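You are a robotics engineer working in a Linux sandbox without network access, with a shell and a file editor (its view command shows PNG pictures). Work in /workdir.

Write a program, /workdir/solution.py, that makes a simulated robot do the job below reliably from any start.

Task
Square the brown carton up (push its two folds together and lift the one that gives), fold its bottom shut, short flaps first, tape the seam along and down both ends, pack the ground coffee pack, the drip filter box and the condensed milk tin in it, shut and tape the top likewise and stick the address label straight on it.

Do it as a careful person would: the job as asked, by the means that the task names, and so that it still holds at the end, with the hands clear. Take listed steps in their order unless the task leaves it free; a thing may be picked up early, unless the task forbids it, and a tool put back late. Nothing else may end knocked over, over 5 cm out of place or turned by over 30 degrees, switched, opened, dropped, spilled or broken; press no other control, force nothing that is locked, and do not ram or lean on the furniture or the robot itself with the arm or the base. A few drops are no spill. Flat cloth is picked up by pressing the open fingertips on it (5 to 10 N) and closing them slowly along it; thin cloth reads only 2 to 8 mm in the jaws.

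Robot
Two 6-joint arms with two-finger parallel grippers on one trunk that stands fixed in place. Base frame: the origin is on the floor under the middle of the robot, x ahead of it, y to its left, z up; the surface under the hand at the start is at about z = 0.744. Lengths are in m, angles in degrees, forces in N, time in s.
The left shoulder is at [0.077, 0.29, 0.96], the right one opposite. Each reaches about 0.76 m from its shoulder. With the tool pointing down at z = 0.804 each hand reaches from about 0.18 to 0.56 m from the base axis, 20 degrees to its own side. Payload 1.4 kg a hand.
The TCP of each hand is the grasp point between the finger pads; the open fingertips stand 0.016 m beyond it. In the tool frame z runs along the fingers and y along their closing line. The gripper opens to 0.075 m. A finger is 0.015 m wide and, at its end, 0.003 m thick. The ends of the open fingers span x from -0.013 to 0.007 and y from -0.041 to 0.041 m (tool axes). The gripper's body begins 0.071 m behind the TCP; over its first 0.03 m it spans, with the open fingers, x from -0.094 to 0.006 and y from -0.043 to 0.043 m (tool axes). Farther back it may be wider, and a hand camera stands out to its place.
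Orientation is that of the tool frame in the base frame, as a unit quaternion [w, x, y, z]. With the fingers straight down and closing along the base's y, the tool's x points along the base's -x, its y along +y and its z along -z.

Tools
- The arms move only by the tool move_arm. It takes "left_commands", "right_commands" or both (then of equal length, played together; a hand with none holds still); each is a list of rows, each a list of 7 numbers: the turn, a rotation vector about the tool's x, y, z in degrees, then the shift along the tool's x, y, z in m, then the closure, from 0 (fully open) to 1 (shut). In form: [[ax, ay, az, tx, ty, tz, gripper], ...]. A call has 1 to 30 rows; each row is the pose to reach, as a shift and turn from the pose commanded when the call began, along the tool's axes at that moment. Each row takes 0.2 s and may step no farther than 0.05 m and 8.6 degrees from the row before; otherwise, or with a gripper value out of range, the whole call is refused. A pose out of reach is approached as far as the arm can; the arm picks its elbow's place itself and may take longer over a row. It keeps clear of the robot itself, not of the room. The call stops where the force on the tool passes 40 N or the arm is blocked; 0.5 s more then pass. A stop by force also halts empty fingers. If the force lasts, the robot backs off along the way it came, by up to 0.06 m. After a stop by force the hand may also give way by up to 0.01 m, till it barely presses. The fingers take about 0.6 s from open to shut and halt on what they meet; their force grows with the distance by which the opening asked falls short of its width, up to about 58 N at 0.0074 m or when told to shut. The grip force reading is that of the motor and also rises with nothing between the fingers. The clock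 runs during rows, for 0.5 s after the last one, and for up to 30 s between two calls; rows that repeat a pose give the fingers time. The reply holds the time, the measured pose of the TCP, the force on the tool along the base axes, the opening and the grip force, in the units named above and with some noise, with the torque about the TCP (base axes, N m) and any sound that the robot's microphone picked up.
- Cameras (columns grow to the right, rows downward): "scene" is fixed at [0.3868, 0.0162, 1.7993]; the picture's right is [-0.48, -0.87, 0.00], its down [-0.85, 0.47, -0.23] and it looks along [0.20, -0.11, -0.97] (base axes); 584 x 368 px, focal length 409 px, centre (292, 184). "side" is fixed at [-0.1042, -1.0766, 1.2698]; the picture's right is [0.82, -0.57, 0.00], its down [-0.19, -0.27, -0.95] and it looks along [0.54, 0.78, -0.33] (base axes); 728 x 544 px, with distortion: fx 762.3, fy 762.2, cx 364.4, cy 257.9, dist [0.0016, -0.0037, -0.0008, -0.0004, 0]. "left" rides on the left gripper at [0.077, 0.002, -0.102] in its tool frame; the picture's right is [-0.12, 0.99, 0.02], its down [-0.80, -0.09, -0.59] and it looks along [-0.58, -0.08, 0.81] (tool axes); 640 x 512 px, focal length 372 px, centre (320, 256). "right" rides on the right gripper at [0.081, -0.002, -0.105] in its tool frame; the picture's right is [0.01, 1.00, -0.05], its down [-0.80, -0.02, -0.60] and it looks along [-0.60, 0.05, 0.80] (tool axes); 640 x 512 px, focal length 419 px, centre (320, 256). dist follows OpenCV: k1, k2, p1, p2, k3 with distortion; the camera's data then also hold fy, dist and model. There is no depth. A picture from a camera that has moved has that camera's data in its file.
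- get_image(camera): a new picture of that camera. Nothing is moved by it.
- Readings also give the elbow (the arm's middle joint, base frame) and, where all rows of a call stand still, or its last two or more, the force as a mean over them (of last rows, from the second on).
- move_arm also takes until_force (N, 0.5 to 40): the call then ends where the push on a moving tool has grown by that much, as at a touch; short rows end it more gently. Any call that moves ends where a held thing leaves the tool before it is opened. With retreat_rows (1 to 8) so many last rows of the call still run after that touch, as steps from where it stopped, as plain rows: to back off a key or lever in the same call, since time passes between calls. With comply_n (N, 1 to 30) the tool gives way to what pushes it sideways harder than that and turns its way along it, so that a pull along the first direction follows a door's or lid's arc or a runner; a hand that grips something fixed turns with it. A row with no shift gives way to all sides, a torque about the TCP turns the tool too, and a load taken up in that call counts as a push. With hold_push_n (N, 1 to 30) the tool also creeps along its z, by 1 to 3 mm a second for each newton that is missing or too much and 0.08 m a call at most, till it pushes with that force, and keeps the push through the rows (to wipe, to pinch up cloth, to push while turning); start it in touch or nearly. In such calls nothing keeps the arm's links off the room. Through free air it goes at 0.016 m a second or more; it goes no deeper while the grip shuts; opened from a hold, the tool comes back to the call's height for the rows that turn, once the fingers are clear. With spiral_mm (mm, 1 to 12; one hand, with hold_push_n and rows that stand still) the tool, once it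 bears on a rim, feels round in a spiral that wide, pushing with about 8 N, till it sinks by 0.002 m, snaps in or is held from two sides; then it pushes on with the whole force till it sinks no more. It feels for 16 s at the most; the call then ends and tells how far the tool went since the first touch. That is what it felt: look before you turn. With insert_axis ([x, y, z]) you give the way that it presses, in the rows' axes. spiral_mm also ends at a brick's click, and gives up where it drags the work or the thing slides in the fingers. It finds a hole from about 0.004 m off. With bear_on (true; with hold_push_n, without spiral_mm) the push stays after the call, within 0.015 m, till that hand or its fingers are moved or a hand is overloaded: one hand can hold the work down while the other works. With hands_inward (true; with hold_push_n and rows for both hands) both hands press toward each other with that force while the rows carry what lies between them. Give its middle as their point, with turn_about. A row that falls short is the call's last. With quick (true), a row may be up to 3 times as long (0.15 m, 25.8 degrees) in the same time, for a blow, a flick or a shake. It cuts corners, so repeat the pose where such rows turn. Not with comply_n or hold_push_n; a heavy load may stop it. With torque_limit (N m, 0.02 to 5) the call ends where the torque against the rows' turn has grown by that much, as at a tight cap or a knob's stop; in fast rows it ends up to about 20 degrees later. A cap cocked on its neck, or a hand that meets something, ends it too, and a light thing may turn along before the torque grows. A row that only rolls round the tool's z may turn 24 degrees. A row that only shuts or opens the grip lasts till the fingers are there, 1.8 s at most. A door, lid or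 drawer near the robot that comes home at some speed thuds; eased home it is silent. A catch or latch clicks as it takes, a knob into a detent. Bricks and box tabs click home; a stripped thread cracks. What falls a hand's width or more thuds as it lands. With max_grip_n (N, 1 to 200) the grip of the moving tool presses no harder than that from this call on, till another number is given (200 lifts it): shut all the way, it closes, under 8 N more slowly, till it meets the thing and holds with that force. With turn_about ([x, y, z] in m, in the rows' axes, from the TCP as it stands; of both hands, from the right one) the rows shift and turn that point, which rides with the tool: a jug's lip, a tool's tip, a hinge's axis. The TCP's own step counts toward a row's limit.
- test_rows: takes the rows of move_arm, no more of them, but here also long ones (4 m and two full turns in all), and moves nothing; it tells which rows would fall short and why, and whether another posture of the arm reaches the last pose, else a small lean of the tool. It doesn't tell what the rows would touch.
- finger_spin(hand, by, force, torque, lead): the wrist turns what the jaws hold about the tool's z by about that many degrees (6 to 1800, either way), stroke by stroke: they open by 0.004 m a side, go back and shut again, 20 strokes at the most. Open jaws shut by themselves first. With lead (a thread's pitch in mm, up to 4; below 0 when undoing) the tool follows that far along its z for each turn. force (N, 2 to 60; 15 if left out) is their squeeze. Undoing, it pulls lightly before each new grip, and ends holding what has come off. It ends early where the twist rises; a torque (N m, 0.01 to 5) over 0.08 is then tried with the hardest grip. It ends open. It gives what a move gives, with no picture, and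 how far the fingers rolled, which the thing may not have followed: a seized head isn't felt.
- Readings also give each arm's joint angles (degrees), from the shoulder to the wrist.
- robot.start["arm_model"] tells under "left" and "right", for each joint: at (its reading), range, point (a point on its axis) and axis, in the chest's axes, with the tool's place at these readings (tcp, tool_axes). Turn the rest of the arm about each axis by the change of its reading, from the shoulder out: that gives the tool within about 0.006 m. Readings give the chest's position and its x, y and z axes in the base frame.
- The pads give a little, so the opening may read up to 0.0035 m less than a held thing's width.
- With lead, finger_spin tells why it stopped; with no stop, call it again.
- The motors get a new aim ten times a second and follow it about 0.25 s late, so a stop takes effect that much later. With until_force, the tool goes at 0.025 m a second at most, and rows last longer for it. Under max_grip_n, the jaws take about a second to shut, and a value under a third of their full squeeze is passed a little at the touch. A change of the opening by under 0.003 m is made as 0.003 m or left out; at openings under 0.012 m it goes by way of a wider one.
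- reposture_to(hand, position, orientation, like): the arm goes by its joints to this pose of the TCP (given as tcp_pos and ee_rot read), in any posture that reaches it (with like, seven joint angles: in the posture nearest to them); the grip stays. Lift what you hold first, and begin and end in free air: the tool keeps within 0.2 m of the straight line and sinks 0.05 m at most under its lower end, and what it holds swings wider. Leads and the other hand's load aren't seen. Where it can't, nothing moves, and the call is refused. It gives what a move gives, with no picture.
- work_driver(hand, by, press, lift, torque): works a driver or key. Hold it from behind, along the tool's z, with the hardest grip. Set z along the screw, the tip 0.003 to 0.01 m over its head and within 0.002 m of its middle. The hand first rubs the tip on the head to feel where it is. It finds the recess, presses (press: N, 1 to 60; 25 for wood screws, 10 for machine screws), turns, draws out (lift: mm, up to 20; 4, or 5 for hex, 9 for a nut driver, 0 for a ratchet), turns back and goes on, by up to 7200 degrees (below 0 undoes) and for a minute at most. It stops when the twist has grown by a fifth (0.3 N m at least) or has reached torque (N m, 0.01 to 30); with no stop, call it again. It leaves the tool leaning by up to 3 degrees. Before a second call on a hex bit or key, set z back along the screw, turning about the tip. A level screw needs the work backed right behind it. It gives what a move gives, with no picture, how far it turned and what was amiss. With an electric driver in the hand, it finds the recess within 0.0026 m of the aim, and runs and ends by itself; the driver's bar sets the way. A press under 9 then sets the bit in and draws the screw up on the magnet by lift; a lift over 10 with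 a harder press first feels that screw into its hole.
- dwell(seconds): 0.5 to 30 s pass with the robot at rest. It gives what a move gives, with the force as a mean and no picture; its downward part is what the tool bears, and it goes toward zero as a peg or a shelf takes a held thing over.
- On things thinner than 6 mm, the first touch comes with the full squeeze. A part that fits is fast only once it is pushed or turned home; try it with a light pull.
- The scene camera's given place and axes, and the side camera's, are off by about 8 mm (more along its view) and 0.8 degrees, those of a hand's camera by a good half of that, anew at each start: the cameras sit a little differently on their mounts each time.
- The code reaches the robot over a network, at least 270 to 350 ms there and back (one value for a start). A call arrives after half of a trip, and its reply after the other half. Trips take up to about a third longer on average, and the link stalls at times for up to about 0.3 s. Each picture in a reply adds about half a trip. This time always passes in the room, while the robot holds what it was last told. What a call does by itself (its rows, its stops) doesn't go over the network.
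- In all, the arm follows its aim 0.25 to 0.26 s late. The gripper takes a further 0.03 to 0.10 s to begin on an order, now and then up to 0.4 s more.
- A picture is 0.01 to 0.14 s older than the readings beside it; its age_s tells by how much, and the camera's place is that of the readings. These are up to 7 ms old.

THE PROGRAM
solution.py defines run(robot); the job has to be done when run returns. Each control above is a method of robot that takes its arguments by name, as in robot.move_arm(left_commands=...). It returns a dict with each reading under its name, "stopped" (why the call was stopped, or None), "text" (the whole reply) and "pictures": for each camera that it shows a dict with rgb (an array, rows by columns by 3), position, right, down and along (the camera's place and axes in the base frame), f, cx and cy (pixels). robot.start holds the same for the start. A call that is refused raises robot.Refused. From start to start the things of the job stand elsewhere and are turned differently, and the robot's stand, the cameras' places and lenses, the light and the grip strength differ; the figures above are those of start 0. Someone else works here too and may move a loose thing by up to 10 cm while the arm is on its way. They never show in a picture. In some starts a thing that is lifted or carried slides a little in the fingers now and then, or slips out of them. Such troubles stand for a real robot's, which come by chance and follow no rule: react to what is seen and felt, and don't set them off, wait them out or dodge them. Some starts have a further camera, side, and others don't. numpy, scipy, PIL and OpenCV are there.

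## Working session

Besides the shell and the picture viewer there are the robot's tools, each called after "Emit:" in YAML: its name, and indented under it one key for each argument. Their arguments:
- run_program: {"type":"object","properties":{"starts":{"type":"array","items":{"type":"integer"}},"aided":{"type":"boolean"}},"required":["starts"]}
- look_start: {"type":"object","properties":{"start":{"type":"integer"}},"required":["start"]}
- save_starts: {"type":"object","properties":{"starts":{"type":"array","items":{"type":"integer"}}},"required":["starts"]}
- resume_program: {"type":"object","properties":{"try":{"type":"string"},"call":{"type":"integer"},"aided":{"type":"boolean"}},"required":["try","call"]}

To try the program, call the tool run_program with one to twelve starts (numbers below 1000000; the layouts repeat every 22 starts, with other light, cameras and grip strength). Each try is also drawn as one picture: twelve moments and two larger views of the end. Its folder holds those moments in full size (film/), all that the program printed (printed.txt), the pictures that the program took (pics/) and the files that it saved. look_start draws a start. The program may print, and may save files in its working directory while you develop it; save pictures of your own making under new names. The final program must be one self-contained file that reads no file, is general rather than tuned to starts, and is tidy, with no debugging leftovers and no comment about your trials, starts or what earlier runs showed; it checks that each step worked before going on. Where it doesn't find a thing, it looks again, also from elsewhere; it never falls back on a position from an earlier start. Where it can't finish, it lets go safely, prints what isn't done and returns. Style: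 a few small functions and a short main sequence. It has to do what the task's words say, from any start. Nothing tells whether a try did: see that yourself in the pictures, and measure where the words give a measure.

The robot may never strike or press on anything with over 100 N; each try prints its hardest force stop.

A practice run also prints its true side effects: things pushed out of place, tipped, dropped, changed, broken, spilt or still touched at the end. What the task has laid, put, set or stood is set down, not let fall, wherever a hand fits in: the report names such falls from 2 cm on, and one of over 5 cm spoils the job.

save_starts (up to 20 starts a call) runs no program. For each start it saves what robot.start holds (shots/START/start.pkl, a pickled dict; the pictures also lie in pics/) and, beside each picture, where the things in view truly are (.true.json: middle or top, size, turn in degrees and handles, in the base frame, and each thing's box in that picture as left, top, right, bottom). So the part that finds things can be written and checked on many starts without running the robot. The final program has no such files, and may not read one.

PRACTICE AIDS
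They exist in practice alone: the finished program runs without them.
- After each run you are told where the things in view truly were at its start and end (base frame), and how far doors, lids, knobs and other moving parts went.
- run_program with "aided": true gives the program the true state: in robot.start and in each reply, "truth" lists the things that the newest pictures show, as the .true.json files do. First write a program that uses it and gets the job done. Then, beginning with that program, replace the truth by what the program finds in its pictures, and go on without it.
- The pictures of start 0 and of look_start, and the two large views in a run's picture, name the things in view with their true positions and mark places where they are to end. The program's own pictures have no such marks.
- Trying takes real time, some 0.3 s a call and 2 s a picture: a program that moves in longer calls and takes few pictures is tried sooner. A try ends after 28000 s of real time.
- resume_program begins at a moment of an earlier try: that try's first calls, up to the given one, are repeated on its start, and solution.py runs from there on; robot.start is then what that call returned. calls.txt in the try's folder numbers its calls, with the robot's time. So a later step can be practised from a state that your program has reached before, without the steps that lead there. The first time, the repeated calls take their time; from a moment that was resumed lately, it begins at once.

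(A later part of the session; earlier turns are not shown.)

Emit:
run_program:
  starts: [35,57,145,168,169,170,171,172,173,174,175,176]
  aided: true

```text
start 35: the program ran to its end; ended at 945 s after 494 calls; force stops 0; side effects: none; picture: runs/089_start35/film.png
truly, at the start (base frame, m): brown carton middle [0.291, -0.195, 0.737], turned -116.0 degrees; ground coffee pack middle [0.36, -0.034, 0.755], turned -65.0 degrees; brown carton inside top [0.251, -0.175, 0.814], turned -116.0 degrees; drip filter box middle [0.635, 0.054, 0.769], turned 20.0 degrees; condensed milk tin middle [0.455, 0.061, 0.765], turned 61.0 degrees; address label middle [0.618, -0.157, 0.811], turned -129.0 degrees; brown carton left bottom flap middle [0.231, -0.126, 0.744], turned to 0.0 degrees (shut 90.0, open 0.0); brown carton back wall middle [0.225, -0.329, 0.747], turned to 178.0 degrees (shut 90.0, open 0.0); brown carton back top flap middle [0.304, -0.369, 0.747], turned to 0.0 degrees (shut 90.0, open 0.0); brown carton left wall middle [0.307, -0.163, 0.744], turned to 2.0 degrees (shut 90.0, open 0.0); brown carton front top flap middle [0.371, -0.234, 0.737], turned to 0.0 degrees (shut 90.0, open 0.0); brown carton front bottom flap middle [0.212, -0.155, 0.737], turned to 0.0 degrees (shut 90.0, open 0.0); brown carton left top flap middle [0.383, -0.201, 0.744], turned to 0.0 degrees (shut 90.0, open 0.0); brown carton back bottom flap middle [0.145, -0.29, 0.747], turned to 0.0 degrees (shut 90.0, open 0.0); leaflet middle [0.518, -0.542, 0.868], turned -130.0 degrees; red tape gun middle [0.137, -0.576, 0.765], turned -58.0 degrees
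truly, at the end (base frame, m): brown carton middle [0.457, -0.228, 0.788], turned -62.0 degrees; ground coffee pack middle [0.431, -0.249, 0.763], turned 117.0 degrees; brown carton inside top [0.389, -0.265, 0.743], turned -62.0 degrees; drip filter box middle [0.329, -0.226, 0.776], turned -63.0 degrees; condensed milk tin middle [0.682, -0.048, 0.765], turned 93.0 degrees; address label middle [0.618, -0.157, 0.811], turned -129.0 degrees; brown carton back top flap middle [0.321, -0.3, 0.877], turned to 0.3 degrees (shut 90.0, open 0.0); brown carton left top flap middle [0.336, -0.167, 0.873], turned to 1.4 degrees (shut 90.0, open 0.0); brown carton front top flap middle [0.457, -0.228, 0.877], turned to 0.1 degrees (shut 90.0, open 0.0); brown carton back wall middle [0.321, -0.3, 0.788], turned to 89.6 degrees (shut 90.0, open 0.0); brown carton left wall middle [0.335, -0.166, 0.788], turned to 90.4 degrees (shut 90.0, open 0.0); brown carton right top flap middle [0.442, -0.362, 0.873], turned to 0.1 degrees (shut 90.0, open 0.0); brown carton left bottom flap middle [0.353, -0.199, 0.741], turned to 89.9 degrees (shut 90.0, open 0.0); brown carton back bottom flap middle [0.354, -0.282, 0.738], turned to 90.2 degrees (shut 90.0, open 0.0); brown carton right wall middle [0.442, -0.362, 0.788], turned to 90.4 degrees (shut 90.0, open 0.0); brown carton front bottom flap middle [0.423, -0.246, 0.738], turned to 90.2 degrees (shut 90.0, open 0.0)
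truly, parts that move: brown carton left bottom flap turns from 90 (shut) to 0 (open) degrees: 0 at the start, 0 to 90 on the way, 89.9 at the end; brown carton back wall turns from 90 (shut) to 0 (open) degrees: 178 at the start, 45 to 178 on the way, 89.6 at the end; brown carton back top flap turns from 90 (shut) to 0 (open) degrees: 0 at the start, -6.2 to 3.6 on the way, 0.3 at the end; brown carton left wall turns from 90 (shut) to 0 (open) degrees: 2 at the start, 2 to 135 on the way, 90.4 at the end; brown carton front top flap turns from 90 (shut) to 0 (open) degrees: 0 at the start, -11.2 to 9.8 on the way, 0.1 at the end; brown carton front bottom flap turns from 90 (shut) to 0 (open) degrees: 0 at the start, -1 to 90.3 on the way, 90.2 at the end; brown carton left top flap turns from 90 (shut) to 0 (open) degrees: 0 at the start, 0 to 1.4 on the way, 1.4 at the end; brown carton back bottom flap turns from 90 (shut) to 0 (open) degrees: 0 at the start, -10.7 to 90.3 on the way, 90.2 at the end
FAILED the condensed milk tin cannot be brought within reach

start 57: the program ran to its end; ended at 1550 s after 756 calls; force stops 0; side effects: none; picture: runs/089_start57/film.png
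truly, at the start (base frame, m): brown carton middle [0.291, -0.195, 0.737], turned -116.0 degrees; ground coffee pack middle [0.36, -0.034, 0.755], turned -65.0 degrees; brown carton inside top [0.251, -0.175, 0.814], turned -116.0 degrees; drip filter box middle [0.635, 0.054, 0.769], turned 20.0 degrees; condensed milk tin middle [0.455, 0.061, 0.765], turned 61.0 degrees; address label middle [0.618, -0.157, 0.811], turned -129.0 degrees; brown carton left bottom flap middle [0.231, -0.126, 0.744], turned to 0.0 degrees (shut 90.0, open 0.0); brown carton left wall middle [0.307, -0.163, 0.744], turned to 2.0 degrees (shut 90.0, open 0.0); brown carton front bottom flap middle [0.212, -0.155, 0.737], turned to 0.0 degrees (shut 90.0, open 0.0); brown carton front top flap middle [0.371, -0.234, 0.737], turned to 0.0 degrees (shut 90.0, open 0.0); brown carton left top flap middle [0.383, -0.201, 0.744], turned to 0.0 degrees (shut 90.0, open 0.0); brown carton back wall middle [0.225, -0.329, 0.747], turned to 178.0 degrees (shut 90.0, open 0.0); brown carton back top flap middle [0.304, -0.369, 0.747], turned to 0.0 degrees (shut 90.0, open 0.0); brown carton back bottom flap middle [0.145, -0.29, 0.747], turned to 0.0 degrees (shut 90.0, open 0.0); leaflet middle [0.518, -0.542, 0.868], turned -130.0 degrees; label feeder middle [0.638, -0.173, 0.773], turned -129.0 degrees
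truly, at the end (base frame, m): brown carton middle [0.49, -0.189, 0.788], turned -52.0 degrees; ground coffee pack middle [0.47, -0.216, 0.762], turned 127.0 degrees; brown carton inside top [0.429, -0.237, 0.744], turned -52.0 degrees; drip filter box middle [0.364, -0.209, 0.776], turned -53.0 degrees; address label middle [0.445, -0.215, 0.841], turned -140.0 degrees; red tape gun middle [0.14, -0.585, 0.765], turned -57.0 degrees; brown carton back top flap middle [0.399, -0.261, 0.839], turned to 90.1 degrees (shut 90.0, open 0.0); brown carton back wall middle [0.369, -0.285, 0.788], turned to 90.4 degrees (shut 90.0, open 0.0); brown carton left top flap middle [0.384, -0.179, 0.835], turned to 89.8 degrees (shut 90.0, open 0.0); brown carton left wall middle [0.36, -0.149, 0.788], turned to 89.6 degrees (shut 90.0, open 0.0)
truly, parts that move: brown carton left bottom flap turns from 90 (shut) to 0 (open) degrees: 0 at the start, 0 to 94.7 on the way, 89.7 at the end; brown carton left wall turns from 90 (shut) to 0 (open) degrees: 2 at the start, 2 to 135 on the way, 89.6 at the end; brown carton front bottom flap turns from 90 (shut) to 0 (open) degrees: 0 at the start, -1.3 to 90.3 on the way, 90 at the end; brown carton front top flap turns from 90 (shut) to 0 (open) degrees: 0 at the start, -11 to 90.1 on the way, 90.1 at the end; brown carton left top flap turns from 90 (shut) to 0 (open) degrees: 0 at the start, 0 to 90 on the way, 89.8 at the end; brown carton back wall turns from 90 (shut) to 0 (open) degrees: 178 at the start, 45 to 178 on the way, 90.4 at the end; brown carton back top flap turns from 90 (shut) to 0 (open) degrees: 0 at the start, -5.4 to 90.3 on the way, 90.1 at the end; brown carton back bottom flap turns from 90 (shut) to 0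 (open) degrees: 0 at the start, -10.4 to 90.3 on the way, 90 at the end

start 145: the program ran to its end; ended at 1510 s after 740 calls; force stops 0; side effects: none; picture: runs/089_start145/film.png
truly, at the start (base frame, m): brown carton middle [0.291, -0.195, 0.737], turned -116.0 degrees; ground coffee pack middle [0.36, -0.034, 0.755], turned -65.0 degrees; brown carton inside top [0.251, -0.175, 0.814], turned -116.0 degrees; drip filter box middle [0.635, 0.054, 0.769], turned 20.0 degrees; condensed milk tin middle [0.455, 0.061, 0.765], turned 61.0 degrees; address label middle [0.618, -0.157, 0.811], turned -129.0 degrees; brown carton back wall middle [0.225, -0.329, 0.747], turned to 178.0 degrees (shut 90.0, open 0.0); brown carton back top flap middle [0.304, -0.369, 0.747], turned to 0.0 degrees (shut 90.0, open 0.0); brown carton front top flap middle [0.371, -0.234, 0.737], turned to 0.0 degrees (shut 90.0, open 0.0); brown carton left wall middle [0.307, -0.163, 0.744], turned to 2.0 degrees (shut 90.0, open 0.0); brown carton left top flap middle [0.383, -0.201, 0.744], turned to 0.0 degrees (shut 90.0, open 0.0); brown carton right wall middle [0.209, -0.361, 0.74], turned to 2.0 degrees (shut 90.0, open 0.0); brown carton right top flap middle [0.285, -0.398, 0.74], turned to -0.0 degrees (shut 90.0, open 0.0); brown carton left bottom flap middle [0.231, -0.126, 0.744], turned to 0.0 degrees (shut 90.0, open 0.0); brown carton back bottom flap middle [0.145, -0.29, 0.747], turned to 0.0 degrees (shut 90.0, open 0.0); brown carton front bottom flap middle [0.212, -0.155, 0.737], turned to 0.0 degrees (shut 90.0, open 0.0)
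truly, at the end (base frame, m): brown carton middle [0.48, -0.179, 0.788], turned -49.0 degrees; ground coffee pack middle [0.455, -0.205, 0.762], turned -51.0 degrees; brown carton inside top [0.421, -0.228, 0.744], turned -49.0 degrees; drip filter box middle [0.353, -0.201, 0.776], turned -50.0 degrees; condensed milk tin middle [0.399, -0.266, 0.77], turned -77.0 degrees; address label middle [0.438, -0.202, 0.841], turned -138.0 degrees; red tape gun middle [0.138, -0.585, 0.765], turned -57.0 degrees; brown carton back top flap middle [0.393, -0.254, 0.839], turned to 90.2 degrees (shut 90.0, open 0.0); brown carton back wall middle [0.364, -0.279, 0.788], turned to 90.4 degrees (shut 90.0, open 0.0); brown carton left top flap middle [0.374, -0.173, 0.835], turned to 89.9 degrees (shut 90.0, open 0.0); brown carton left wall middle [0.349, -0.144, 0.788], turned to 89.6 degrees (shut 90.0, open 0.0)
truly, parts that move: brown carton back wall turns from 90 (shut) to 0 (open) degrees: 178 at the start, 45 to 178 on the way, 90.4 at the end; brown carton back top flap turns from 90 (shut) to 0 (open) degrees: 0 at the start, -5.6 to 90.3 on the way, 90.2 at the end; brown carton front top flap turns from 90 (shut) to 0 (open) degrees: 0 at the start, -10.2 to 90.3 on the way, 90.2 at the end; brown carton left wall turns from 90 (shut) to 0 (open) degrees: 2 at the start, 2 to 135 on the way, 89.6 at the end; brown carton left top flap turns from 90 (shut) to 0 (open) degrees: 0 at the start, 0 to 90 on the way, 89.9 at the end; brown carton right wall turns from 90 (shut) to 0 (open) degrees: 2 at the start, 2 to 135 on the way, 89.6 at the end; brown carton right top flap turns from 90 (shut) to 0 (open) degrees: -0 at the start, -0 to 90 on the way, 89.9 at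 the end; brown carton left bottom flap turns from 90 (shut) to 0 (open) degrees: 0 at the start, 0 to 92.1 on the way, 89.7 at the end

start 168: the program ran to its end; ended at 1421 s after 693 calls; force stops 0; side effects: none; picture: runs/089_start168/film.png
truly, at the start (base frame, m): brown carton middle [0.474, -0.182, 0.734], turned -99.0 degrees; ground coffee pack middle [0.47, 0.109, 0.754], turned 81.0 degrees; brown carton inside top [0.43, -0.175, 0.811], turned -99.0 degrees; drip filter box middle [0.556, 0.037, 0.769], turned -172.0 degrees; condensed milk tin middle [0.577, 0.234, 0.762], turned -134.0 degrees; address label middle [0.71, 0.072, 0.808], turned -97.0 degrees; brown carton left bottom flap middle [0.396, -0.134, 0.741], turned to 0.0 degrees (shut 90.0, open 0.0); brown carton front bottom flap middle [0.386, -0.168, 0.734], turned to 0.0 degrees (shut 90.0, open 0.0); brown carton left wall middle [0.479, -0.147, 0.741], turned to 2.0 degrees (shut 90.0, open 0.0); brown carton back bottom flap middle [0.363, -0.316, 0.743], turned to 0.0 degrees (shut 90.0, open 0.0); brown carton right bottom flap middle [0.361, -0.352, 0.737], turned to -0.0 degrees (shut 90.0, open 0.0); brown carton back wall middle [0.451, -0.33, 0.743], turned to 178.0 degrees (shut 90.0, open 0.0); brown carton left top flap middle [0.563, -0.161, 0.741], turned to 0.0 degrees (shut 90.0, open 0.0); brown carton right wall middle [0.445, -0.365, 0.737], turned to 2.0 degrees (shut 90.0, open 0.0); brown carton front top flap middle [0.562, -0.196, 0.734], turned to 0.0 degrees (shut 90.0, open 0.0); brown carton back top flap middle [0.538, -0.344, 0.743], turned to 0.0 degrees (shut 90.0, open 0.0)
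truly, at the end (base frame, m): brown carton middle [0.522, -0.201, 0.785], turned -98.0 degrees; ground coffee pack middle [0.487, -0.199, 0.761], turned 81.0 degrees; brown carton inside top [0.446, -0.191, 0.74], turned -98.0 degrees; drip filter box middle [0.415, -0.121, 0.776], turned -99.0 degrees; condensed milk tin middle [0.406, -0.196, 0.768], turned 164.0 degrees; address label middle [0.476, -0.195, 0.838], turned 173.0 degrees; brown carton right top flap middle [0.436, -0.264, 0.832], turned to 89.8 degrees (shut 90.0, open 0.0); brown carton back top flap middle [0.407, -0.187, 0.835], turned to 90.1 degrees (shut 90.0, open 0.0); brown carton right wall middle [0.431, -0.302, 0.785], turned to 89.6 degrees (shut 90.0, open 0.0); brown carton back wall middle [0.369, -0.182, 0.785], turned to 90.4 degrees (shut 90.0, open 0.0); brown carton front top flap middle [0.484, -0.196, 0.836], turned to 90.1 degrees (shut 90.0, open 0.0); brown carton right bottom flap middle [0.436, -0.264, 0.738], turned to 89.7 degrees (shut 90.0, open 0.0); brown carton left top flap middle [0.456, -0.118, 0.832], turned to 89.8 degrees (shut 90.0, open 0.0); brown carton back bottom flap middle [0.407, -0.187, 0.734], turned to 90.0 degrees (shut 90.0, open 0.0); brown carton left wall middle [0.46, -0.08, 0.785], turned to 89.6 degrees (shut 90.0, open 0.0)
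truly, parts that move: brown carton left bottom flap turns from 90 (shut) to 0 (open) degrees: 0 at the start, 0 to 96.3 on the way, 89.7 at the end; brown carton front bottom flap turns from 90 (shut) to 0 (open) degrees: 0 at the start, -1.5 to 90.3 on the way, 90 at the end; brown carton left wall turns from 90 (shut) to 0 (open) degrees: 2 at the start, 2 to 135 on the way, 89.6 at the end; brown carton back bottom flap turns from 90 (shut) to 0 (open) degrees: 0 at the start, -11.5 to 90.3 on the way, 90 at the end; brown carton right bottom flap turns from 90 (shut) to 0 (open) degrees: -0 at the start, -0 to 90.1 on the way, 89.7 at the end; brown carton back wall turns from 90 (shut) to 0 (open) degrees: 178 at the start, 45 to 178 on the way, 90.4 at the end; brown carton left top flap turns from 90 (shut) to 0 (open) degrees: 0 at the start, 0 to 96.4 on the way, 89.8 at the end; brown carton right wall turns from 90 (shut) to 0 (open) degrees: 2 at the start, 2 to 135 on the way, 89.6 at the end

start 169: the program ran to its end; ended at 1340 s after 651 calls; force stops 0; side effects: none; picture: runs/089_start169/film.png
truly, at the start (base frame, m): brown carton middle [0.484, -0.062, 0.746], turned -56.0 degrees; ground coffee pack middle [0.43, 0.165, 0.766], turned -48.0 degrees; brown carton inside top [0.447, -0.087, 0.823], turned -56.0 degrees; drip filter box middle [0.498, 0.355, 0.779], turned -136.0 degrees; condensed milk tin middle [0.552, 0.242, 0.774], turned 164.0 degrees; address label middle [0.677, 0.185, 0.82], turned -93.0 degrees; brown carton left bottom flap middle [0.394, -0.081, 0.753], turned to 0.0 degrees (shut 90.0, open 0.0); brown carton front bottom flap middle [0.41, -0.112, 0.746], turned to 0.0 degrees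 (shut 90.0, open 0.0); brown carton left wall middle [0.464, -0.033, 0.753], turned to 2.0 degrees (shut 90.0, open 0.0); brown carton left top flap middle [0.534, 0.015, 0.753], turned to 0.0 degrees (shut 90.0, open 0.0); brown carton back bottom flap middle [0.495, -0.236, 0.755], turned to 0.0 degrees (shut 90.0, open 0.0); brown carton front top flap middle [0.557, -0.012, 0.746], turned to 0.0 degrees (shut 90.0, open 0.0); brown carton right bottom flap middle [0.518, -0.263, 0.749], turned to -0.0 degrees (shut 90.0, open 0.0); label feeder middle [0.703, 0.184, 0.782], turned -93.0 degrees; brown carton back wall middle [0.568, -0.186, 0.755], turned to 178.0 degrees (shut 90.0, open 0.0); brown carton right wall middle [0.588, -0.215, 0.749], turned to 2.0 degrees (shut 90.0, open 0.0)
truly, at the end (base frame, m): brown carton middle [0.513, -0.089, 0.797], turned -100.0 degrees; ground coffee pack middle [0.477, -0.088, 0.774], turned 78.0 degrees; brown carton inside top [0.438, -0.077, 0.752], turned -100.0 degrees; drip filter box middle [0.41, -0.007, 0.786], turned 80.0 degrees; condensed milk tin middle [0.4, -0.084, 0.78], turned 35.0 degrees; address label middle [0.468, -0.083, 0.849], turned 172.0 degrees; brown carton left top flap middle [0.45, -0.004, 0.844], turned to 89.9 degrees (shut 90.0, open 0.0); brown carton back top flap middle [0.399, -0.071, 0.847], turned to 90.2 degrees (shut 90.0, open 0.0); brown carton right top flap middle [0.425, -0.15, 0.844], turned to 89.9 degrees (shut 90.0, open 0.0); brown carton back wall middle [0.362, -0.065, 0.797], turned to 90.4 degrees (shut 90.0, open 0.0); brown carton right wall middle [0.419, -0.187, 0.797], turned to 89.6 degrees (shut 90.0, open 0.0); brown carton left wall middle [0.456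, 0.033, 0.797], turned to 89.6 degrees (shut 90.0, open 0.0); brown carton front top flap middle [0.476, -0.083, 0.847], turned to 90.2 degrees (shut 90.0, open 0.0); red tape gun middle [0.495, -0.407, 0.773], turned -36.0 degrees; brown carton left bottom flap middle [0.45, -0.004, 0.75], turned to 89.7 degrees (shut 90.0, open 0.0); brown carton back bottom flap middle [0.399, -0.071, 0.746], turned to 90.0 degrees (shut 90.0, open 0.0)
truly, parts that move: brown carton left bottom flap turns from 90 (shut) to 0 (open) degrees: 0 at the start, 0 to 97.4 on the way, 89.7 at the end; brown carton front bottom flap turns from 90 (shut) to 0 (open) degrees: 0 at the start, -1.1 to 90.3 on the way, 90 at the end; brown carton left wall turns from 90 (shut) to 0 (open) degrees: 2 at the start, 2 to 135 on the way, 89.6 at the end; brown carton left top flap turns from 90 (shut) to 0 (open) degrees: 0 at the start, 0 to 99.1 on the way, 89.9 at the end; brown carton back bottom flap turns from 90 (shut) to 0 (open) degrees: 0 at the start, -11.1 to 90.3 on the way, 90 at the end; brown carton front top flap turns from 90 (shut) to 0 (open) degrees: 0 at the start, -12.4 to 90.3 on the way, 90.2 at the end; brown carton right bottom flap turns from 90 (shut) to 0 (open) degrees: -0 at the start, -0 to 90 on the way, 89.7 at the end; brown carton back wall turns from 90 (shut) to 0 (open) degrees: 178 at the start, 45 to 178 on the way, 90.4 at the end

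start 170: the program ran to its end; ended at 1267 s after 645 calls; force stops 1, the hardest at 40 N; side effects: none; picture: runs/089_start170/film.png
truly, at the start (base frame, m): brown carton middle [0.436, -0.097, 0.736], turned -79.0 degrees; ground coffee pack middle [0.423, 0.283, 0.755], turned -97.0 degrees; brown carton inside top [0.392, -0.106, 0.813], turned -79.0 degrees; drip filter box middle [0.523, 0.223, 0.767], turned 29.0 degrees; condensed milk tin middle [0.456, 0.076, 0.765], turned 147.0 degrees; address label middle [0.669, 0.129, 0.81], turned -115.0 degrees; brown carton left bottom flap middle [0.346, -0.08, 0.743], turned to 0.0 degrees (shut 90.0, open 0.0); brown carton front bottom flap middle [0.349, -0.115, 0.736], turned to 0.0 degrees (shut 90.0, open 0.0); brown carton left wall middle [0.429, -0.063, 0.743], turned to 2.0 degrees (shut 90.0, open 0.0); brown carton back bottom flap middle [0.379, -0.262, 0.745], turned to 0.0 degrees (shut 90.0, open 0.0); brown carton right bottom flap middle [0.39, -0.296, 0.739], turned to -0.0 degrees (shut 90.0, open 0.0); brown carton back wall middle [0.466, -0.244, 0.745], turned to 178.0 degrees (shut 90.0, open 0.0); brown carton left top flap middle [0.512, -0.046, 0.743], turned to 0.0 degrees (shut 90.0, open 0.0); brown carton right wall middle [0.473, -0.279, 0.739], turned to 2.0 degrees (shut 90.0, open 0.0); brown carton front top flap middle [0.523, -0.08, 0.736], turned to 0.0 degrees (shut 90.0, open 0.0); brown carton back top flap middle [0.553, -0.227, 0.745], turned to 0.0 degrees (shut 90.0, open 0.0)
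truly, at the end (base frame, m): brown carton middle [0.5, -0.19, 0.787], turned -50.0 degrees; ground coffee pack middle [0.47, -0.215, 0.762], turned -52.0 degrees; brown carton inside top [0.441, -0.24, 0.742], turned -50.0 degrees; drip filter box middle [0.368, -0.215, 0.774], turned 40.0 degrees; condensed milk tin middle [0.419, -0.274, 0.771], turned 92.0 degrees; address label middle [0.46, -0.215, 0.84], turned -140.0 degrees; brown carton back top flap middle [0.412, -0.265, 0.837], turned to 90.1 degrees (shut 90.0, open 0.0); brown carton back wall middle [0.382, -0.29, 0.787], turned to 90.5 degrees (shut 90.0, open 0.0); brown carton left top flap middle [0.394, -0.183, 0.834], turned to 89.8 degrees (shut 90.0, open 0.0); brown carton right top flap middle [0.488, -0.297, 0.834], turned to 89.8 degrees (shut 90.0, open 0.0); brown carton front top flap middle [0.47, -0.215, 0.837], turned to 90.1 degrees (shut 90.0, open 0.0); brown carton left wall middle [0.369, -0.154, 0.787], turned to 89.5 degrees (shut 90.0, open 0.0); brown carton back bottom flap middle [0.412, -0.265, 0.736], turned to 90.0 degrees (shut 90.0, open 0.0); brown carton right wall middle [0.512, -0.326, 0.787], turned to 89.5 degrees (shut 90.0, open 0.0); brown carton left bottom flap middle [0.394, -0.183, 0.74], turned to 89.7 degrees (shut 90.0, open 0.0); brown carton right bottom flap middle [0.488, -0.297, 0.74], turned to 89.7 degrees (shut 90.0, open 0.0)
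truly, parts that move: brown carton left bottom flap turns from 90 (shut) to 0 (open) degrees: 0 at the start, 0 to 98.5 on the way, 89.7 at the end; brown carton front bottom flap turns from 90 (shut) to 0 (open) degrees: 0 at the start, -0.9 to 90.3 on the way, 90 at the end; brown carton left wall turns from 90 (shut) to 0 (open) degrees: 2 at the start, 2 to 135 on the way, 89.5 at the end; brown carton back bottom flap turns from 90 (shut) to 0 (open) degrees: 0 at the start, -11.1 to 90.3 on the way, 90 at the end; brown carton right bottom flap turns from 90 (shut) to 0 (open) degrees: -0 at the start, -0 to 90 on the way, 89.7 at the end; brown carton back wall turns from 90 (shut) to 0 (open) degrees: 178 at the start, 45 to 178 on the way, 90.5 at the end; brown carton left top flap turns from 90 (shut) to 0 (open) degrees: 0 at the start, -0.1 to 101.6 on the way, 89.8 at the end; brown carton right wall turns from 90 (shut) to 0 (open) degrees: 2 at the start, 2 to 135 on the way, 89.5 at the end

start 171: the program ran to its end; ended at 1222 s after 632 calls; force stops 0; side effects: none; picture: runs/089_start171/film.png
truly, at the start (base frame, m): brown carton middle [0.48, -0.105, 0.738], turned -97.0 degrees; ground coffee pack middle [0.375, 0.138, 0.755], turned 78.0 degrees; brown carton inside top [0.435, -0.099, 0.814], turned -97.0 degrees; drip filter box middle [0.534, 0.084, 0.768], turned 177.0 degrees; condensed milk tin middle [0.467, 0.259, 0.766], turned 166.0 degrees; address label middle [0.639, 0.089, 0.811], turned -97.0 degrees; brown carton left bottom flap middle [0.4, -0.06, 0.744], turned to 0.0 degrees (shut 90.0, open 0.0); brown carton front bottom flap middle [0.392, -0.094, 0.738], turned to 0.0 degrees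 (shut 90.0, open 0.0); brown carton back bottom flap middle [0.374, -0.243, 0.747], turned to 0.0 degrees (shut 90.0, open 0.0); brown carton right bottom flap middle [0.373, -0.278, 0.74], turned to -0.0 degrees (shut 90.0, open 0.0); brown carton left wall middle [0.484, -0.07, 0.744], turned to 2.0 degrees (shut 90.0, open 0.0); brown carton back wall middle [0.462, -0.253, 0.747], turned to 178.0 degrees (shut 90.0, open 0.0); brown carton right wall middle [0.458, -0.289, 0.74], turned to 2.0 degrees (shut 90.0, open 0.0); brown carton left top flap middle [0.568, -0.08, 0.744], turned to 0.0 degrees (shut 90.0, open 0.0); brown carton front top flap middle [0.568, -0.115, 0.738], turned to 0.0 degrees (shut 90.0, open 0.0); label feeder middle [0.665, 0.086, 0.773], turned -97.0 degrees
truly, at the end (base frame, m): brown carton middle [0.499, -0.199, 0.788], turned -53.0 degrees; ground coffee pack middle [0.473, -0.219, 0.762], turned -54.0 degrees; brown carton inside top [0.438, -0.246, 0.744], turned -53.0 degrees; drip filter box middle [0.371, -0.216, 0.775], turned 36.0 degrees; condensed milk tin middle [0.416, -0.281, 0.771], turned 97.0 degrees; address label middle [0.458, -0.224, 0.841], turned -143.0 degrees; brown carton back top flap middle [0.408, -0.27, 0.839], turned to 90.2 degrees (shut 90.0, open 0.0); brown carton back wall middle [0.378, -0.294, 0.788], turned to 90.4 degrees (shut 90.0, open 0.0); brown carton left top flap middle [0.394, -0.188, 0.835], turned to 89.9 degrees (shut 90.0, open 0.0); brown carton right top flap middle [0.483, -0.305, 0.835], turned to 89.9 degrees (shut 90.0, open 0.0); brown carton front top flap middle [0.469, -0.223, 0.839], turned to 90.2 degrees (shut 90.0, open 0.0); brown carton left wall middle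 [0.37, -0.158, 0.788], turned to 89.6 degrees (shut 90.0, open 0.0); brown carton back bottom flap middle [0.408, -0.27, 0.738], turned to 90.0 degrees (shut 90.0, open 0.0); brown carton right wall middle [0.507, -0.335, 0.788], turned to 89.6 degrees (shut 90.0, open 0.0); brown carton left bottom flap middle [0.394, -0.188, 0.741], turned to 89.7 degrees (shut 90.0, open 0.0); red tape gun middle [0.475, -0.521, 0.765], turned 17.0 degrees
truly, parts that move: brown carton left bottom flap turns from 90 (shut) to 0 (open) degrees: 0 at the start, 0 to 98.2 on the way, 89.7 at the end; brown carton front bottom flap turns from 90 (shut) to 0 (open) degrees: 0 at the start, -1.3 to 90.3 on the way, 90 at the end; brown carton back bottom flap turns from 90 (shut) to 0 (open) degrees: 0 at the start, -10.8 to 90.3 on the way, 90 at the end; brown carton right bottom flap turns from 90 (shut) to 0 (open) degrees: -0 at the start, -0 to 90.1 on the way, 89.7 at the end; brown carton left wall turns from 90 (shut) to 0 (open) degrees: 2 at the start, 2 to 135 on the way, 89.6 at the end; brown carton back wall turns from 90 (shut) to 0 (open) degrees: 178 at the start, 45 to 178 on the way, 90.4 at the end; brown carton right wall turns from 90 (shut) to 0 (open) degrees: 2 at the start, 2 to 135 on the way, 89.6 at the end; brown carton left top flap turns from 90 (shut) to 0 (open) degrees: 0 at the start, 0 to 97.9 on the way, 89.9 at the end

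start 172: the program ran to its end; ended at 1293 s after 638 calls; force stops 0; side effects: none; picture: runs/089_start172/film.png
truly, at the start (base frame, m): brown carton middle [0.459, -0.114, 0.733], turned -81.0 degrees; ground coffee pack middle [0.484, 0.262, 0.752], turned 146.0 degrees; brown carton inside top [0.415, -0.121, 0.809], turned -81.0 degrees; drip filter box middle [0.456, 0.131, 0.763], turned -86.0 degrees; condensed milk tin middle [0.604, 0.228, 0.758], turned -127.0 degrees; address label middle [0.674, 0.119, 0.806], turned -95.0 degrees; brown carton left bottom flap middle [0.37, -0.092, 0.739], turned to 0.0 degrees (shut 90.0, open 0.0); brown carton front bottom flap middle [0.371, -0.128, 0.733], turned to 0.0 degrees (shut 90.0, open 0.0); brown carton back bottom flap middle [0.394, -0.276, 0.742], turned to 0.0 degrees (shut 90.0, open 0.0); brown carton left wall middle [0.454, -0.079, 0.739], turned to 2.0 degrees (shut 90.0, open 0.0); brown carton right bottom flap middle [0.403, -0.31, 0.735], turned to -0.0 degrees (shut 90.0, open 0.0); brown carton back wall middle [0.482, -0.262, 0.742], turned to 178.0 degrees (shut 90.0, open 0.0); brown carton right wall middle [0.487, -0.297, 0.735], turned to 2.0 degrees (shut 90.0, open 0.0); brown carton left top flap middle [0.538, -0.067, 0.739], turned to 0.0 degrees (shut 90.0, open 0.0); brown carton front top flap middle [0.547, -0.101, 0.733], turned to 0.0 degrees (shut 90.0, open 0.0); brown carton back top flap middle [0.569, -0.249, 0.742], turned to 0.0 degrees (shut 90.0, open 0.0)
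truly, at the end (base frame, m): brown carton middle [0.51, -0.197, 0.783], turned -49.0 degrees; ground coffee pack middle [0.483, -0.223, 0.759], turned -50.0 degrees; brown carton inside top [0.452, -0.247, 0.739], turned -49.0 degrees; drip filter box middle [0.382, -0.222, 0.77], turned -139.0 degrees; condensed milk tin middle [0.428, -0.282, 0.763], turned 141.0 degrees; address label middle [0.473, -0.223, 0.836], turned -139.0 degrees; brown carton back top flap middle [0.423, -0.273, 0.834], turned to 90.1 degrees (shut 90.0, open 0.0); brown carton back wall middle [0.394, -0.298, 0.783], turned to 90.4 degrees (shut 90.0, open 0.0); brown carton left top flap middle [0.404, -0.192, 0.83], turned to 89.8 degrees (shut 90.0, open 0.0); brown carton right top flap middle [0.5, -0.303, 0.83], turned to 89.8 degrees (shut 90.0, open 0.0); brown carton front top flap middle [0.481, -0.222, 0.834], turned to 90.0 degrees (shut 90.0, open 0.0); brown carton left wall middle [0.378, -0.163, 0.783], turned to 89.6 degrees (shut 90.0, open 0.0); brown carton back bottom flap middle [0.423, -0.273, 0.733], turned to 90.0 degrees (shut 90.0, open 0.0); brown carton right wall middle [0.525, -0.332, 0.783], turned to 89.6 degrees (shut 90.0, open 0.0); brown carton left bottom flap middle [0.404, -0.192, 0.736], turned to 89.7 degrees (shut 90.0, open 0.0)
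truly, parts that move: brown carton left bottom flap turns from 90 (shut) to 0 (open) degrees: 0 at the start, 0 to 96.3 on the way, 89.7 at the end; brown carton front bottom flap turns from 90 (shut) to 0 (open) degrees: 0 at the start, -1.5 to 90.3 on the way, 90 at the end; brown carton back bottom flap turns from 90 (shut) to 0 (open) degrees: 0 at the start, -10.8 to 90.3 on the way, 90 at the end; brown carton left wall turns from 90 (shut) to 0 (open) degrees: 2 at the start, 2 to 135 on the way, 89.6 at the end; brown carton right bottom flap turns from 90 (shut) to 0 (open) degrees: -0 at the start, -0 to 90 on the way, 89.7 at the end; brown carton back wall turns from 90 (shut) to 0 (open) degrees: 178 at the start, 45 to 178 on the way, 90.4 at the end; brown carton right wall turns from 90 (shut) to 0 (open) degrees: 2 at the start, 2 to 135 on the way, 89.6 at the end; brown carton left top flap turns from 90 (shut) to 0 (open) degrees: 0 at the start, -0.5 to 97.5 on the way, 89.8 at the end

start 173: the program ran to its end; ended at 1347 s after 667 calls; force stops 0; side effects: none; picture: runs/089_start173/film.png
truly, at the start (base frame, m): brown carton middle [0.451, -0.059, 0.735], turned -13.0 degrees; ground coffee pack middle [0.392, 0.26, 0.753], turned 150.0 degrees; brown carton inside top [0.441, -0.103, 0.812], turned -13.0 degrees; drip filter box middle [0.513, 0.205, 0.769], turned 99.0 degrees; condensed milk tin middle [0.359, 0.111, 0.762], turned 136.0 degrees; address label middle [0.634, 0.203, 0.809], turned -118.0 degrees; brown carton left top flap middle [0.435, 0.031, 0.742], turned to 0.0 degrees (shut 90.0, open 0.0); brown carton front top flap middle [0.47, 0.027, 0.735], turned to 0.0 degrees (shut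 90.0, open 0.0); brown carton left bottom flap middle [0.398, -0.135, 0.742], turned to 0.0 degrees (shut 90.0, open 0.0); brown carton left wall middle [0.417, -0.052, 0.742], turned to 2.0 degrees (shut 90.0, open 0.0); brown carton front bottom flap middle [0.431, -0.146, 0.735], turned to 0.0 degrees (shut 90.0, open 0.0); label feeder middle [0.657, 0.191, 0.771], turned -118.0 degrees; brown carton back top flap middle [0.616, -0.005, 0.744], turned to 0.0 degrees (shut 90.0, open 0.0); brown carton back bottom flap middle [0.578, -0.179, 0.744], turned to 0.0 degrees (shut 90.0, open 0.0); brown carton back wall middle [0.597, -0.092, 0.744], turned to 178.0 degrees (shut 90.0, open 0.0)
truly, at the end (base frame, m): brown carton middle [0.516, -0.132, 0.786], turned -98.0 degrees; ground coffee pack middle [0.479, -0.127, 0.76], turned -99.0 degrees; brown carton inside top [0.44, -0.122, 0.741], turned -98.0 degrees; drip filter box middle [0.41, -0.052, 0.777], turned -100.0 degrees; condensed milk tin middle [0.401, -0.128, 0.767], turned -106.0 degrees; address label middle [0.469, -0.124, 0.839], turned 173.0 degrees; brown carton right top flap middle [0.43, -0.195, 0.833], turned to 89.8 degrees (shut 90.0, open 0.0); brown carton right wall middle [0.425, -0.233, 0.786], turned to 89.5 degrees (shut 90.0, open 0.0); brown carton back top flap middle [0.402, -0.118, 0.837], turned to 90.1 degrees (shut 90.0, open 0.0); brown carton back wall middle [0.364, -0.113, 0.786], turned to 90.5 degrees (shut 90.0, open 0.0); brown carton left top flap middle [0.45, -0.049, 0.833], turned to 89.8 degrees (shut 90.0, open 0.0); brown carton front top flap middle [0.478, -0.127, 0.837], turned to 90.1 degrees (shut 90.0, open 0.0); brown carton right bottom flap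 middle [0.43, -0.195, 0.739], turned to 89.7 degrees (shut 90.0, open 0.0); brown carton left wall middle [0.455, -0.011, 0.786], turned to 89.5 degrees (shut 90.0, open 0.0); brown carton back bottom flap middle [0.402, -0.118, 0.735], turned to 90.0 degrees (shut 90.0, open 0.0)
truly, parts that move: brown carton left top flap turns from 90 (shut) to 0 (open) degrees: 0 at the start, -1.3 to 92.6 on the way, 89.8 at the end; brown carton front top flap turns from 90 (shut) to 0 (open) degrees: 0 at the start, -12.6 to 90.1 on the way, 90.1 at the end; brown carton left bottom flap turns from 90 (shut) to 0 (open) degrees: 0 at the start, 0 to 93.7 on the way, 89.7 at the end; brown carton left wall turns from 90 (shut) to 0 (open) degrees: 2 at the start, 2 to 135 on the way, 89.5 at the end; brown carton front bottom flap turns from 90 (shut) to 0 (open) degrees: 0 at the start, -0.6 to 90.3 on the way, 90 at the end; brown carton back top flap turns from 90 (shut) to 0 (open) degrees: 0 at the start, -3.5 to 90.3 on the way, 90.1 at the end; brown carton back bottom flap turns from 90 (shut) to 0 (open) degrees: 0 at the start, -12.3 to 90.3 on the way, 90 at the end; brown carton back wall turns from 90 (shut) to 0 (open) degrees: 178 at the start, 45 to 178 on the way, 90.5 at the end

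start 174: the program ran to its end; ended at 1302 s after 637 calls; force stops 0; side effects: none; picture: runs/089_start174/film.png
truly, at the start (base frame, m): brown carton middle [0.425, -0.043, 0.747], turned -68.0 degrees; ground coffee pack middle [0.29, 0.207, 0.765], turned 89.0 degrees; brown carton inside top [0.384, -0.059, 0.823], turned -68.0 degrees; drip filter box middle [0.411, 0.2, 0.779], turned 178.0 degrees; condensed milk tin middle [0.397, 0.399, 0.775], turned -83.0 degrees; address label middle [0.594, 0.256, 0.82], turned -80.0 degrees; brown carton left bottom flap middle [0.334, -0.042, 0.753], turned to 0.0 degrees (shut 90.0, open 0.0); brown carton front bottom flap middle [0.343, -0.076, 0.747], turned to 0.0 degrees (shut 90.0, open 0.0); brown carton left wall middle [0.412, -0.01, 0.753], turned to 2.0 degrees (shut 90.0, open 0.0); brown carton back bottom flap middle [0.398, -0.215, 0.756], turned to 0.0 degrees (shut 90.0, open 0.0); brown carton left top flap middle [0.491, 0.021, 0.753], turned to 0.0 degrees (shut 90.0, open 0.0); brown carton front top flap middle [0.508, -0.01, 0.747], turned to 0.0 degrees (shut 90.0, open 0.0); brown carton back wall middle [0.481, -0.182, 0.756], turned to 178.0 degrees (shut 90.0, open 0.0); label feeder middle [0.619, 0.26, 0.782], turned -80.0 degrees; brown carton right bottom flap middle [0.415, -0.246, 0.749], turned to -0.0 degrees (shut 90.0, open 0.0); brown carton right wall middle [0.494, -0.215, 0.749], turned to 2.0 degrees (shut 90.0, open 0.0)
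truly, at the end (base frame, m): brown carton middle [0.461, -0.152, 0.797], turned -96.0 degrees; ground coffee pack middle [0.424, -0.151, 0.773], turned -97.0 degrees; brown carton inside top [0.384, -0.144, 0.753], turned -96.0 degrees; drip filter box middle [0.352, -0.077, 0.786], turned -6.0 degrees; condensed milk tin middle [0.349, -0.151, 0.781], turned 168.0 degrees; address label middle [0.418, -0.142, 0.85], turned 175.0 degrees; brown carton right top flap middle [0.377, -0.218, 0.844], turned to 89.9 degrees (shut 90.0, open 0.0); brown carton right wall middle [0.373, -0.256, 0.797], turned to 89.5 degrees (shut 90.0, open 0.0); brown carton back top flap middle [0.346, -0.142, 0.848], turned to 90.2 degrees (shut 90.0, open 0.0); brown carton left top flap middle [0.392, -0.072, 0.844], turned to 89.9 degrees (shut 90.0, open 0.0); brown carton back wall middle [0.308, -0.138, 0.797], turned to 90.5 degrees (shut 90.0, open 0.0); brown carton front top flap middle [0.423, -0.148, 0.848], turned to 90.2 degrees (shut 90.0, open 0.0); brown carton left wall middle [0.395, -0.034, 0.797], turned to 89.5 degrees (shut 90.0, open 0.0); brown carton right bottom flap middle [0.377, -0.218, 0.75], turned to 89.7 degrees (shut 90.0, open 0.0); brown carton back bottom flap middle [0.346, -0.142, 0.747], turned to 90.0 degrees (shut 90.0, open 0.0); brown carton left bottom flap middle [0.392, -0.072, 0.75], turned to 89.7 degrees (shut 90.0, open 0.0)
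truly, parts that move: brown carton left bottom flap turns from 90 (shut) to 0 (open) degrees: 0 at the start, 0 to 98.1 on the way, 89.7 at the end; brown carton front bottom flap turns from 90 (shut) to 0 (open) degrees: 0 at the start, -0.7 to 90.3 on the way, 90 at the end; brown carton left wall turns from 90 (shut) to 0 (open) degrees: 2 at the start, 2 to 135 on the way, 89.5 at the end; brown carton back bottom flap turns from 90 (shut) to 0 (open) degrees: 0 at the start, -10.9 to 90.3 on the way, 90 at the end; brown carton left top flap turns from 90 (shut) to 0 (open) degrees: 0 at the start, 0 to 100.8 on the way, 89.9 at the end; brown carton front top flap turns from 90 (shut) to 0 (open) degrees: 0 at the start, -12 to 90.3 on the way, 90.2 at the end; brown carton back wall turns from 90 (shut) to 0 (open) degrees: 178 at the start, 45 to 178 on the way, 90.5 at the end; brown carton right bottom flap turns from 90 (shut) to 0 (open) degrees: -0 at the start, -0 to 90 on the way, 89.7 at the end

start 175: the program ran to its end; ended at 1405 s after 688 calls; force stops 0; side effects: none; picture: runs/089_start175/film.png
truly, at the start (base frame, m): brown carton middle [0.474, -0.053, 0.739], turned -32.0 degrees; ground coffee pack middle [0.399, 0.219, 0.758], turned 76.0 degrees; brown carton inside top [0.45, -0.091, 0.815], turned -32.0 degrees; drip filter box middle [0.528, 0.171, 0.772], turned 21.0 degrees; condensed milk tin middle [0.486, 0.331, 0.766], turned -1.0 degrees; address label middle [0.641, 0.156, 0.812], turned -86.0 degrees; brown carton left bottom flap middle [0.399, -0.107, 0.745], turned to 0.0 degrees (shut 90.0, open 0.0); brown carton front bottom flap middle [0.427, -0.128, 0.739], turned to 0.0 degrees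 (shut 90.0, open 0.0); brown carton left wall middle [0.444, -0.034, 0.745], turned to 2.0 degrees (shut 90.0, open 0.0); brown carton left top flap middle [0.488, 0.038, 0.745], turned to 0.0 degrees (shut 90.0, open 0.0); brown carton front top flap middle [0.52, 0.023, 0.739], turned to 0.0 degrees (shut 90.0, open 0.0); brown carton back bottom flap middle [0.555, -0.207, 0.748], turned to 0.0 degrees (shut 90.0, open 0.0); brown carton back wall middle [0.601, -0.131, 0.748], turned to 178.0 degrees (shut 90.0, open 0.0); brown carton right bottom flap middle [0.587, -0.222, 0.741], turned to -0.0 degrees (shut 90.0, open 0.0); brown carton back top flap middle [0.648, -0.055, 0.748], turned to 0.0 degrees (shut 90.0, open 0.0); label feeder middle [0.667, 0.158, 0.774], turned -86.0 degrees
truly, at the end (base frame, m): brown carton middle [0.494, -0.172, 0.789], turned -98.0 degrees; ground coffee pack middle [0.454, -0.174, 0.765], turned -100.0 degrees; brown carton inside top [0.418, -0.161, 0.745], turned -98.0 degrees; drip filter box middle [0.384, -0.094, 0.779], turned -99.0 degrees; condensed milk tin middle [0.376, -0.168, 0.771], turned -100.0 degrees; address label middle [0.451, -0.162, 0.842], turned 172.0 degrees; brown carton right top flap middle [0.407, -0.234, 0.836], turned to 89.9 degrees (shut 90.0, open 0.0); brown carton right wall middle [0.402, -0.272, 0.789], turned to 89.6 degrees (shut 90.0, open 0.0); brown carton back top flap middle [0.379, -0.156, 0.84], turned to 90.2 degrees (shut 90.0, open 0.0); brown carton back wall middle [0.342, -0.151, 0.789], turned to 90.4 degrees (shut 90.0, open 0.0); brown carton front top flap middle [0.456, -0.166, 0.84], turned to 90.2 degrees (shut 90.0, open 0.0); brown carton left top flap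 middle [0.428, -0.088, 0.836], turned to 89.9 degrees (shut 90.0, open 0.0); brown carton right bottom flap middle [0.407, -0.234, 0.742], turned to 89.7 degrees (shut 90.0, open 0.0); brown carton left wall middle [0.434, -0.051, 0.789], turned to 89.6 degrees (shut 90.0, open 0.0); brown carton back bottom flap middle [0.379, -0.156, 0.739], turned to 90.0 degrees (shut 90.0, open 0.0); red tape gun middle [0.517, -0.435, 0.766], turned 33.0 degrees
truly, parts that move: brown carton left bottom flap turns from 90 (shut) to 0 (open) degrees: 0 at the start, -0.3 to 102 on the way, 89.7 at the end; brown carton front bottom flap turns from 90 (shut) to 0 (open) degrees: 0 at the start, -0.8 to 90.3 on the way, 90 at the end; brown carton left wall turns from 90 (shut) to 0 (open) degrees: 2 at the start, 2 to 135 on the way, 89.6 at the end; brown carton left top flap turns from 90 (shut) to 0 (open) degrees: 0 at the start, -1.4 to 104.9 on the way, 89.9 at the end; brown carton front top flap turns from 90 (shut) to 0 (open) degrees: 0 at the start, -12.4 to 90.2 on the way, 90.2 at the end; brown carton back bottom flap turns from 90 (shut) to 0 (open) degrees: 0 at the start, -11.7 to 90.3 on the way, 90 at the end; brown carton back wall turns from 90 (shut) to 0 (open) degrees: 178 at the start, 45 to 178 on the way, 90.4 at the end; brown carton right bottom flap turns from 90 (shut) to 0 (open) degrees: -0 at the start, -0 to 90 on the way, 89.7 at the end

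start 176: the program ran to its end; ended at 1248 s after 638 calls; force stops 0; side effects: none; picture: runs/089_start176/film.png
truly, at the start (base frame, m): brown carton middle [0.49, -0.149, 0.745], turned -63.0 degrees; ground coffee pack middle [0.527, 0.162, 0.765], turned -74.0 degrees; brown carton inside top [0.451, -0.17, 0.822], turned -63.0 degrees; drip filter box middle [0.418, 0.088, 0.777], turned 64.0 degrees; condensed milk tin middle [0.551, 0.265, 0.771], turned 113.0 degrees; address label middle [0.696, -0.044, 0.819], turned -95.0 degrees; brown carton left bottom flap middle [0.399, -0.157, 0.752], turned to 0.0 degrees (shut 90.0, open 0.0); brown carton front bottom flap middle [0.411, -0.19, 0.745], turned to 0.0 degrees (shut 90.0, open 0.0); brown carton left wall middle [0.474, -0.118, 0.752], turned to 2.0 degrees (shut 90.0, open 0.0); brown carton left top flap middle [0.55, -0.08, 0.752], turned to 0.0 degrees (shut 90.0, open 0.0); brown carton back bottom flap middle [0.479, -0.323, 0.754], turned to 0.0 degrees (shut 90.0, open 0.0); brown carton front top flap middle [0.569, -0.109, 0.745], turned to 0.0 degrees (shut 90.0, open 0.0); brown carton back wall middle [0.559, -0.283, 0.754], turned to 178.0 degrees (shut 90.0, open 0.0); brown carton right bottom flap middle [0.499, -0.353, 0.748], turned to -0.0 degrees (shut 90.0, open 0.0); brown carton right wall middle [0.575, -0.314, 0.748], turned to 2.0 degrees (shut 90.0, open 0.0); brown carton back top flap middle [0.638, -0.242, 0.754], turned to 0.0 degrees (shut 90.0, open 0.0)
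truly, at the end (base frame, m): brown carton middle [0.486, -0.184, 0.796], turned -48.0 degrees; ground coffee pack middle [0.458, -0.21, 0.772], turned -50.0 degrees; brown carton inside top [0.429, -0.235, 0.751], turned -48.0 degrees; drip filter box middle [0.361, -0.208, 0.784], turned 131.0 degrees; condensed milk tin middle [0.404, -0.27, 0.777], turned -77.0 degrees; address label middle [0.434, -0.209, 0.849], turned -138.0 degrees; brown carton back top flap middle [0.4, -0.262, 0.847], turned to 90.1 degrees (shut 90.0, open 0.0); brown carton back wall middle [0.372, -0.287, 0.796], turned to 90.5 degrees (shut 90.0, open 0.0); brown carton left top flap middle [0.38, -0.181, 0.843], turned to 89.8 degrees (shut 90.0, open 0.0); brown carton right top flap middle [0.478, -0.291, 0.843], turned to 89.8 degrees (shut 90.0, open 0.0); brown carton front top flap middle [0.457, -0.21, 0.847], turned to 90.0 degrees (shut 90.0, open 0.0); brown carton left wall middle [0.354, -0.152, 0.796], turned to 89.5 degrees (shut 90.0, open 0.0); brown carton back bottom flap middle [0.4, -0.262, 0.745], turned to 90.0 degrees (shut 90.0, open 0.0); brown carton right wall middle [0.503, -0.319, 0.796], turned to 89.5 degrees (shut 90.0, open 0.0); brown carton left bottom flap middle [0.38, -0.181, 0.749], turned to 89.7 degrees (shut 90.0, open 0.0); brown carton right bottom flap middle [0.478, -0.291, 0.749], turned to 89.7 degrees (shut 90.0, open 0.0)
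truly, parts that move: brown carton left bottom flap turns from 90 (shut) to 0 (open) degrees: 0 at the start, 0 to 92.3 on the way, 89.7 at the end; brown carton front bottom flap turns from 90 (shut) to 0 (open) degrees: 0 at the start, -0.3 to 90.3 on the way, 90 at the end; brown carton left wall turns from 90 (shut) to 0 (open) degrees: 2 at the start, 2 to 135 on the way, 89.5 at the end; brown carton left top flap turns from 90 (shut) to 0 (open) degrees: 0 at the start, -0.1 to 92.2 on the way, 89.8 at the end; brown carton back bottom flap turns from 90 (shut) to 0 (open) degrees: 0 at the start, -11.1 to 90.3 on the way, 90 at the end; brown carton front top flap turns from 90 (shut) to 0 (open) degrees: 0 at the start, -12.6 to 90 on the way, 90 at the end; brown carton back wall turns from 90 (shut) to 0 (open) degrees: 178 at the start, 45 to 178 on the way, 90.5 at the end; brown carton right bottom flap turns from 90 (shut) to 0 (open) degrees: -0 at the start, -0 to 90 on the way, 89.7 at the end
```

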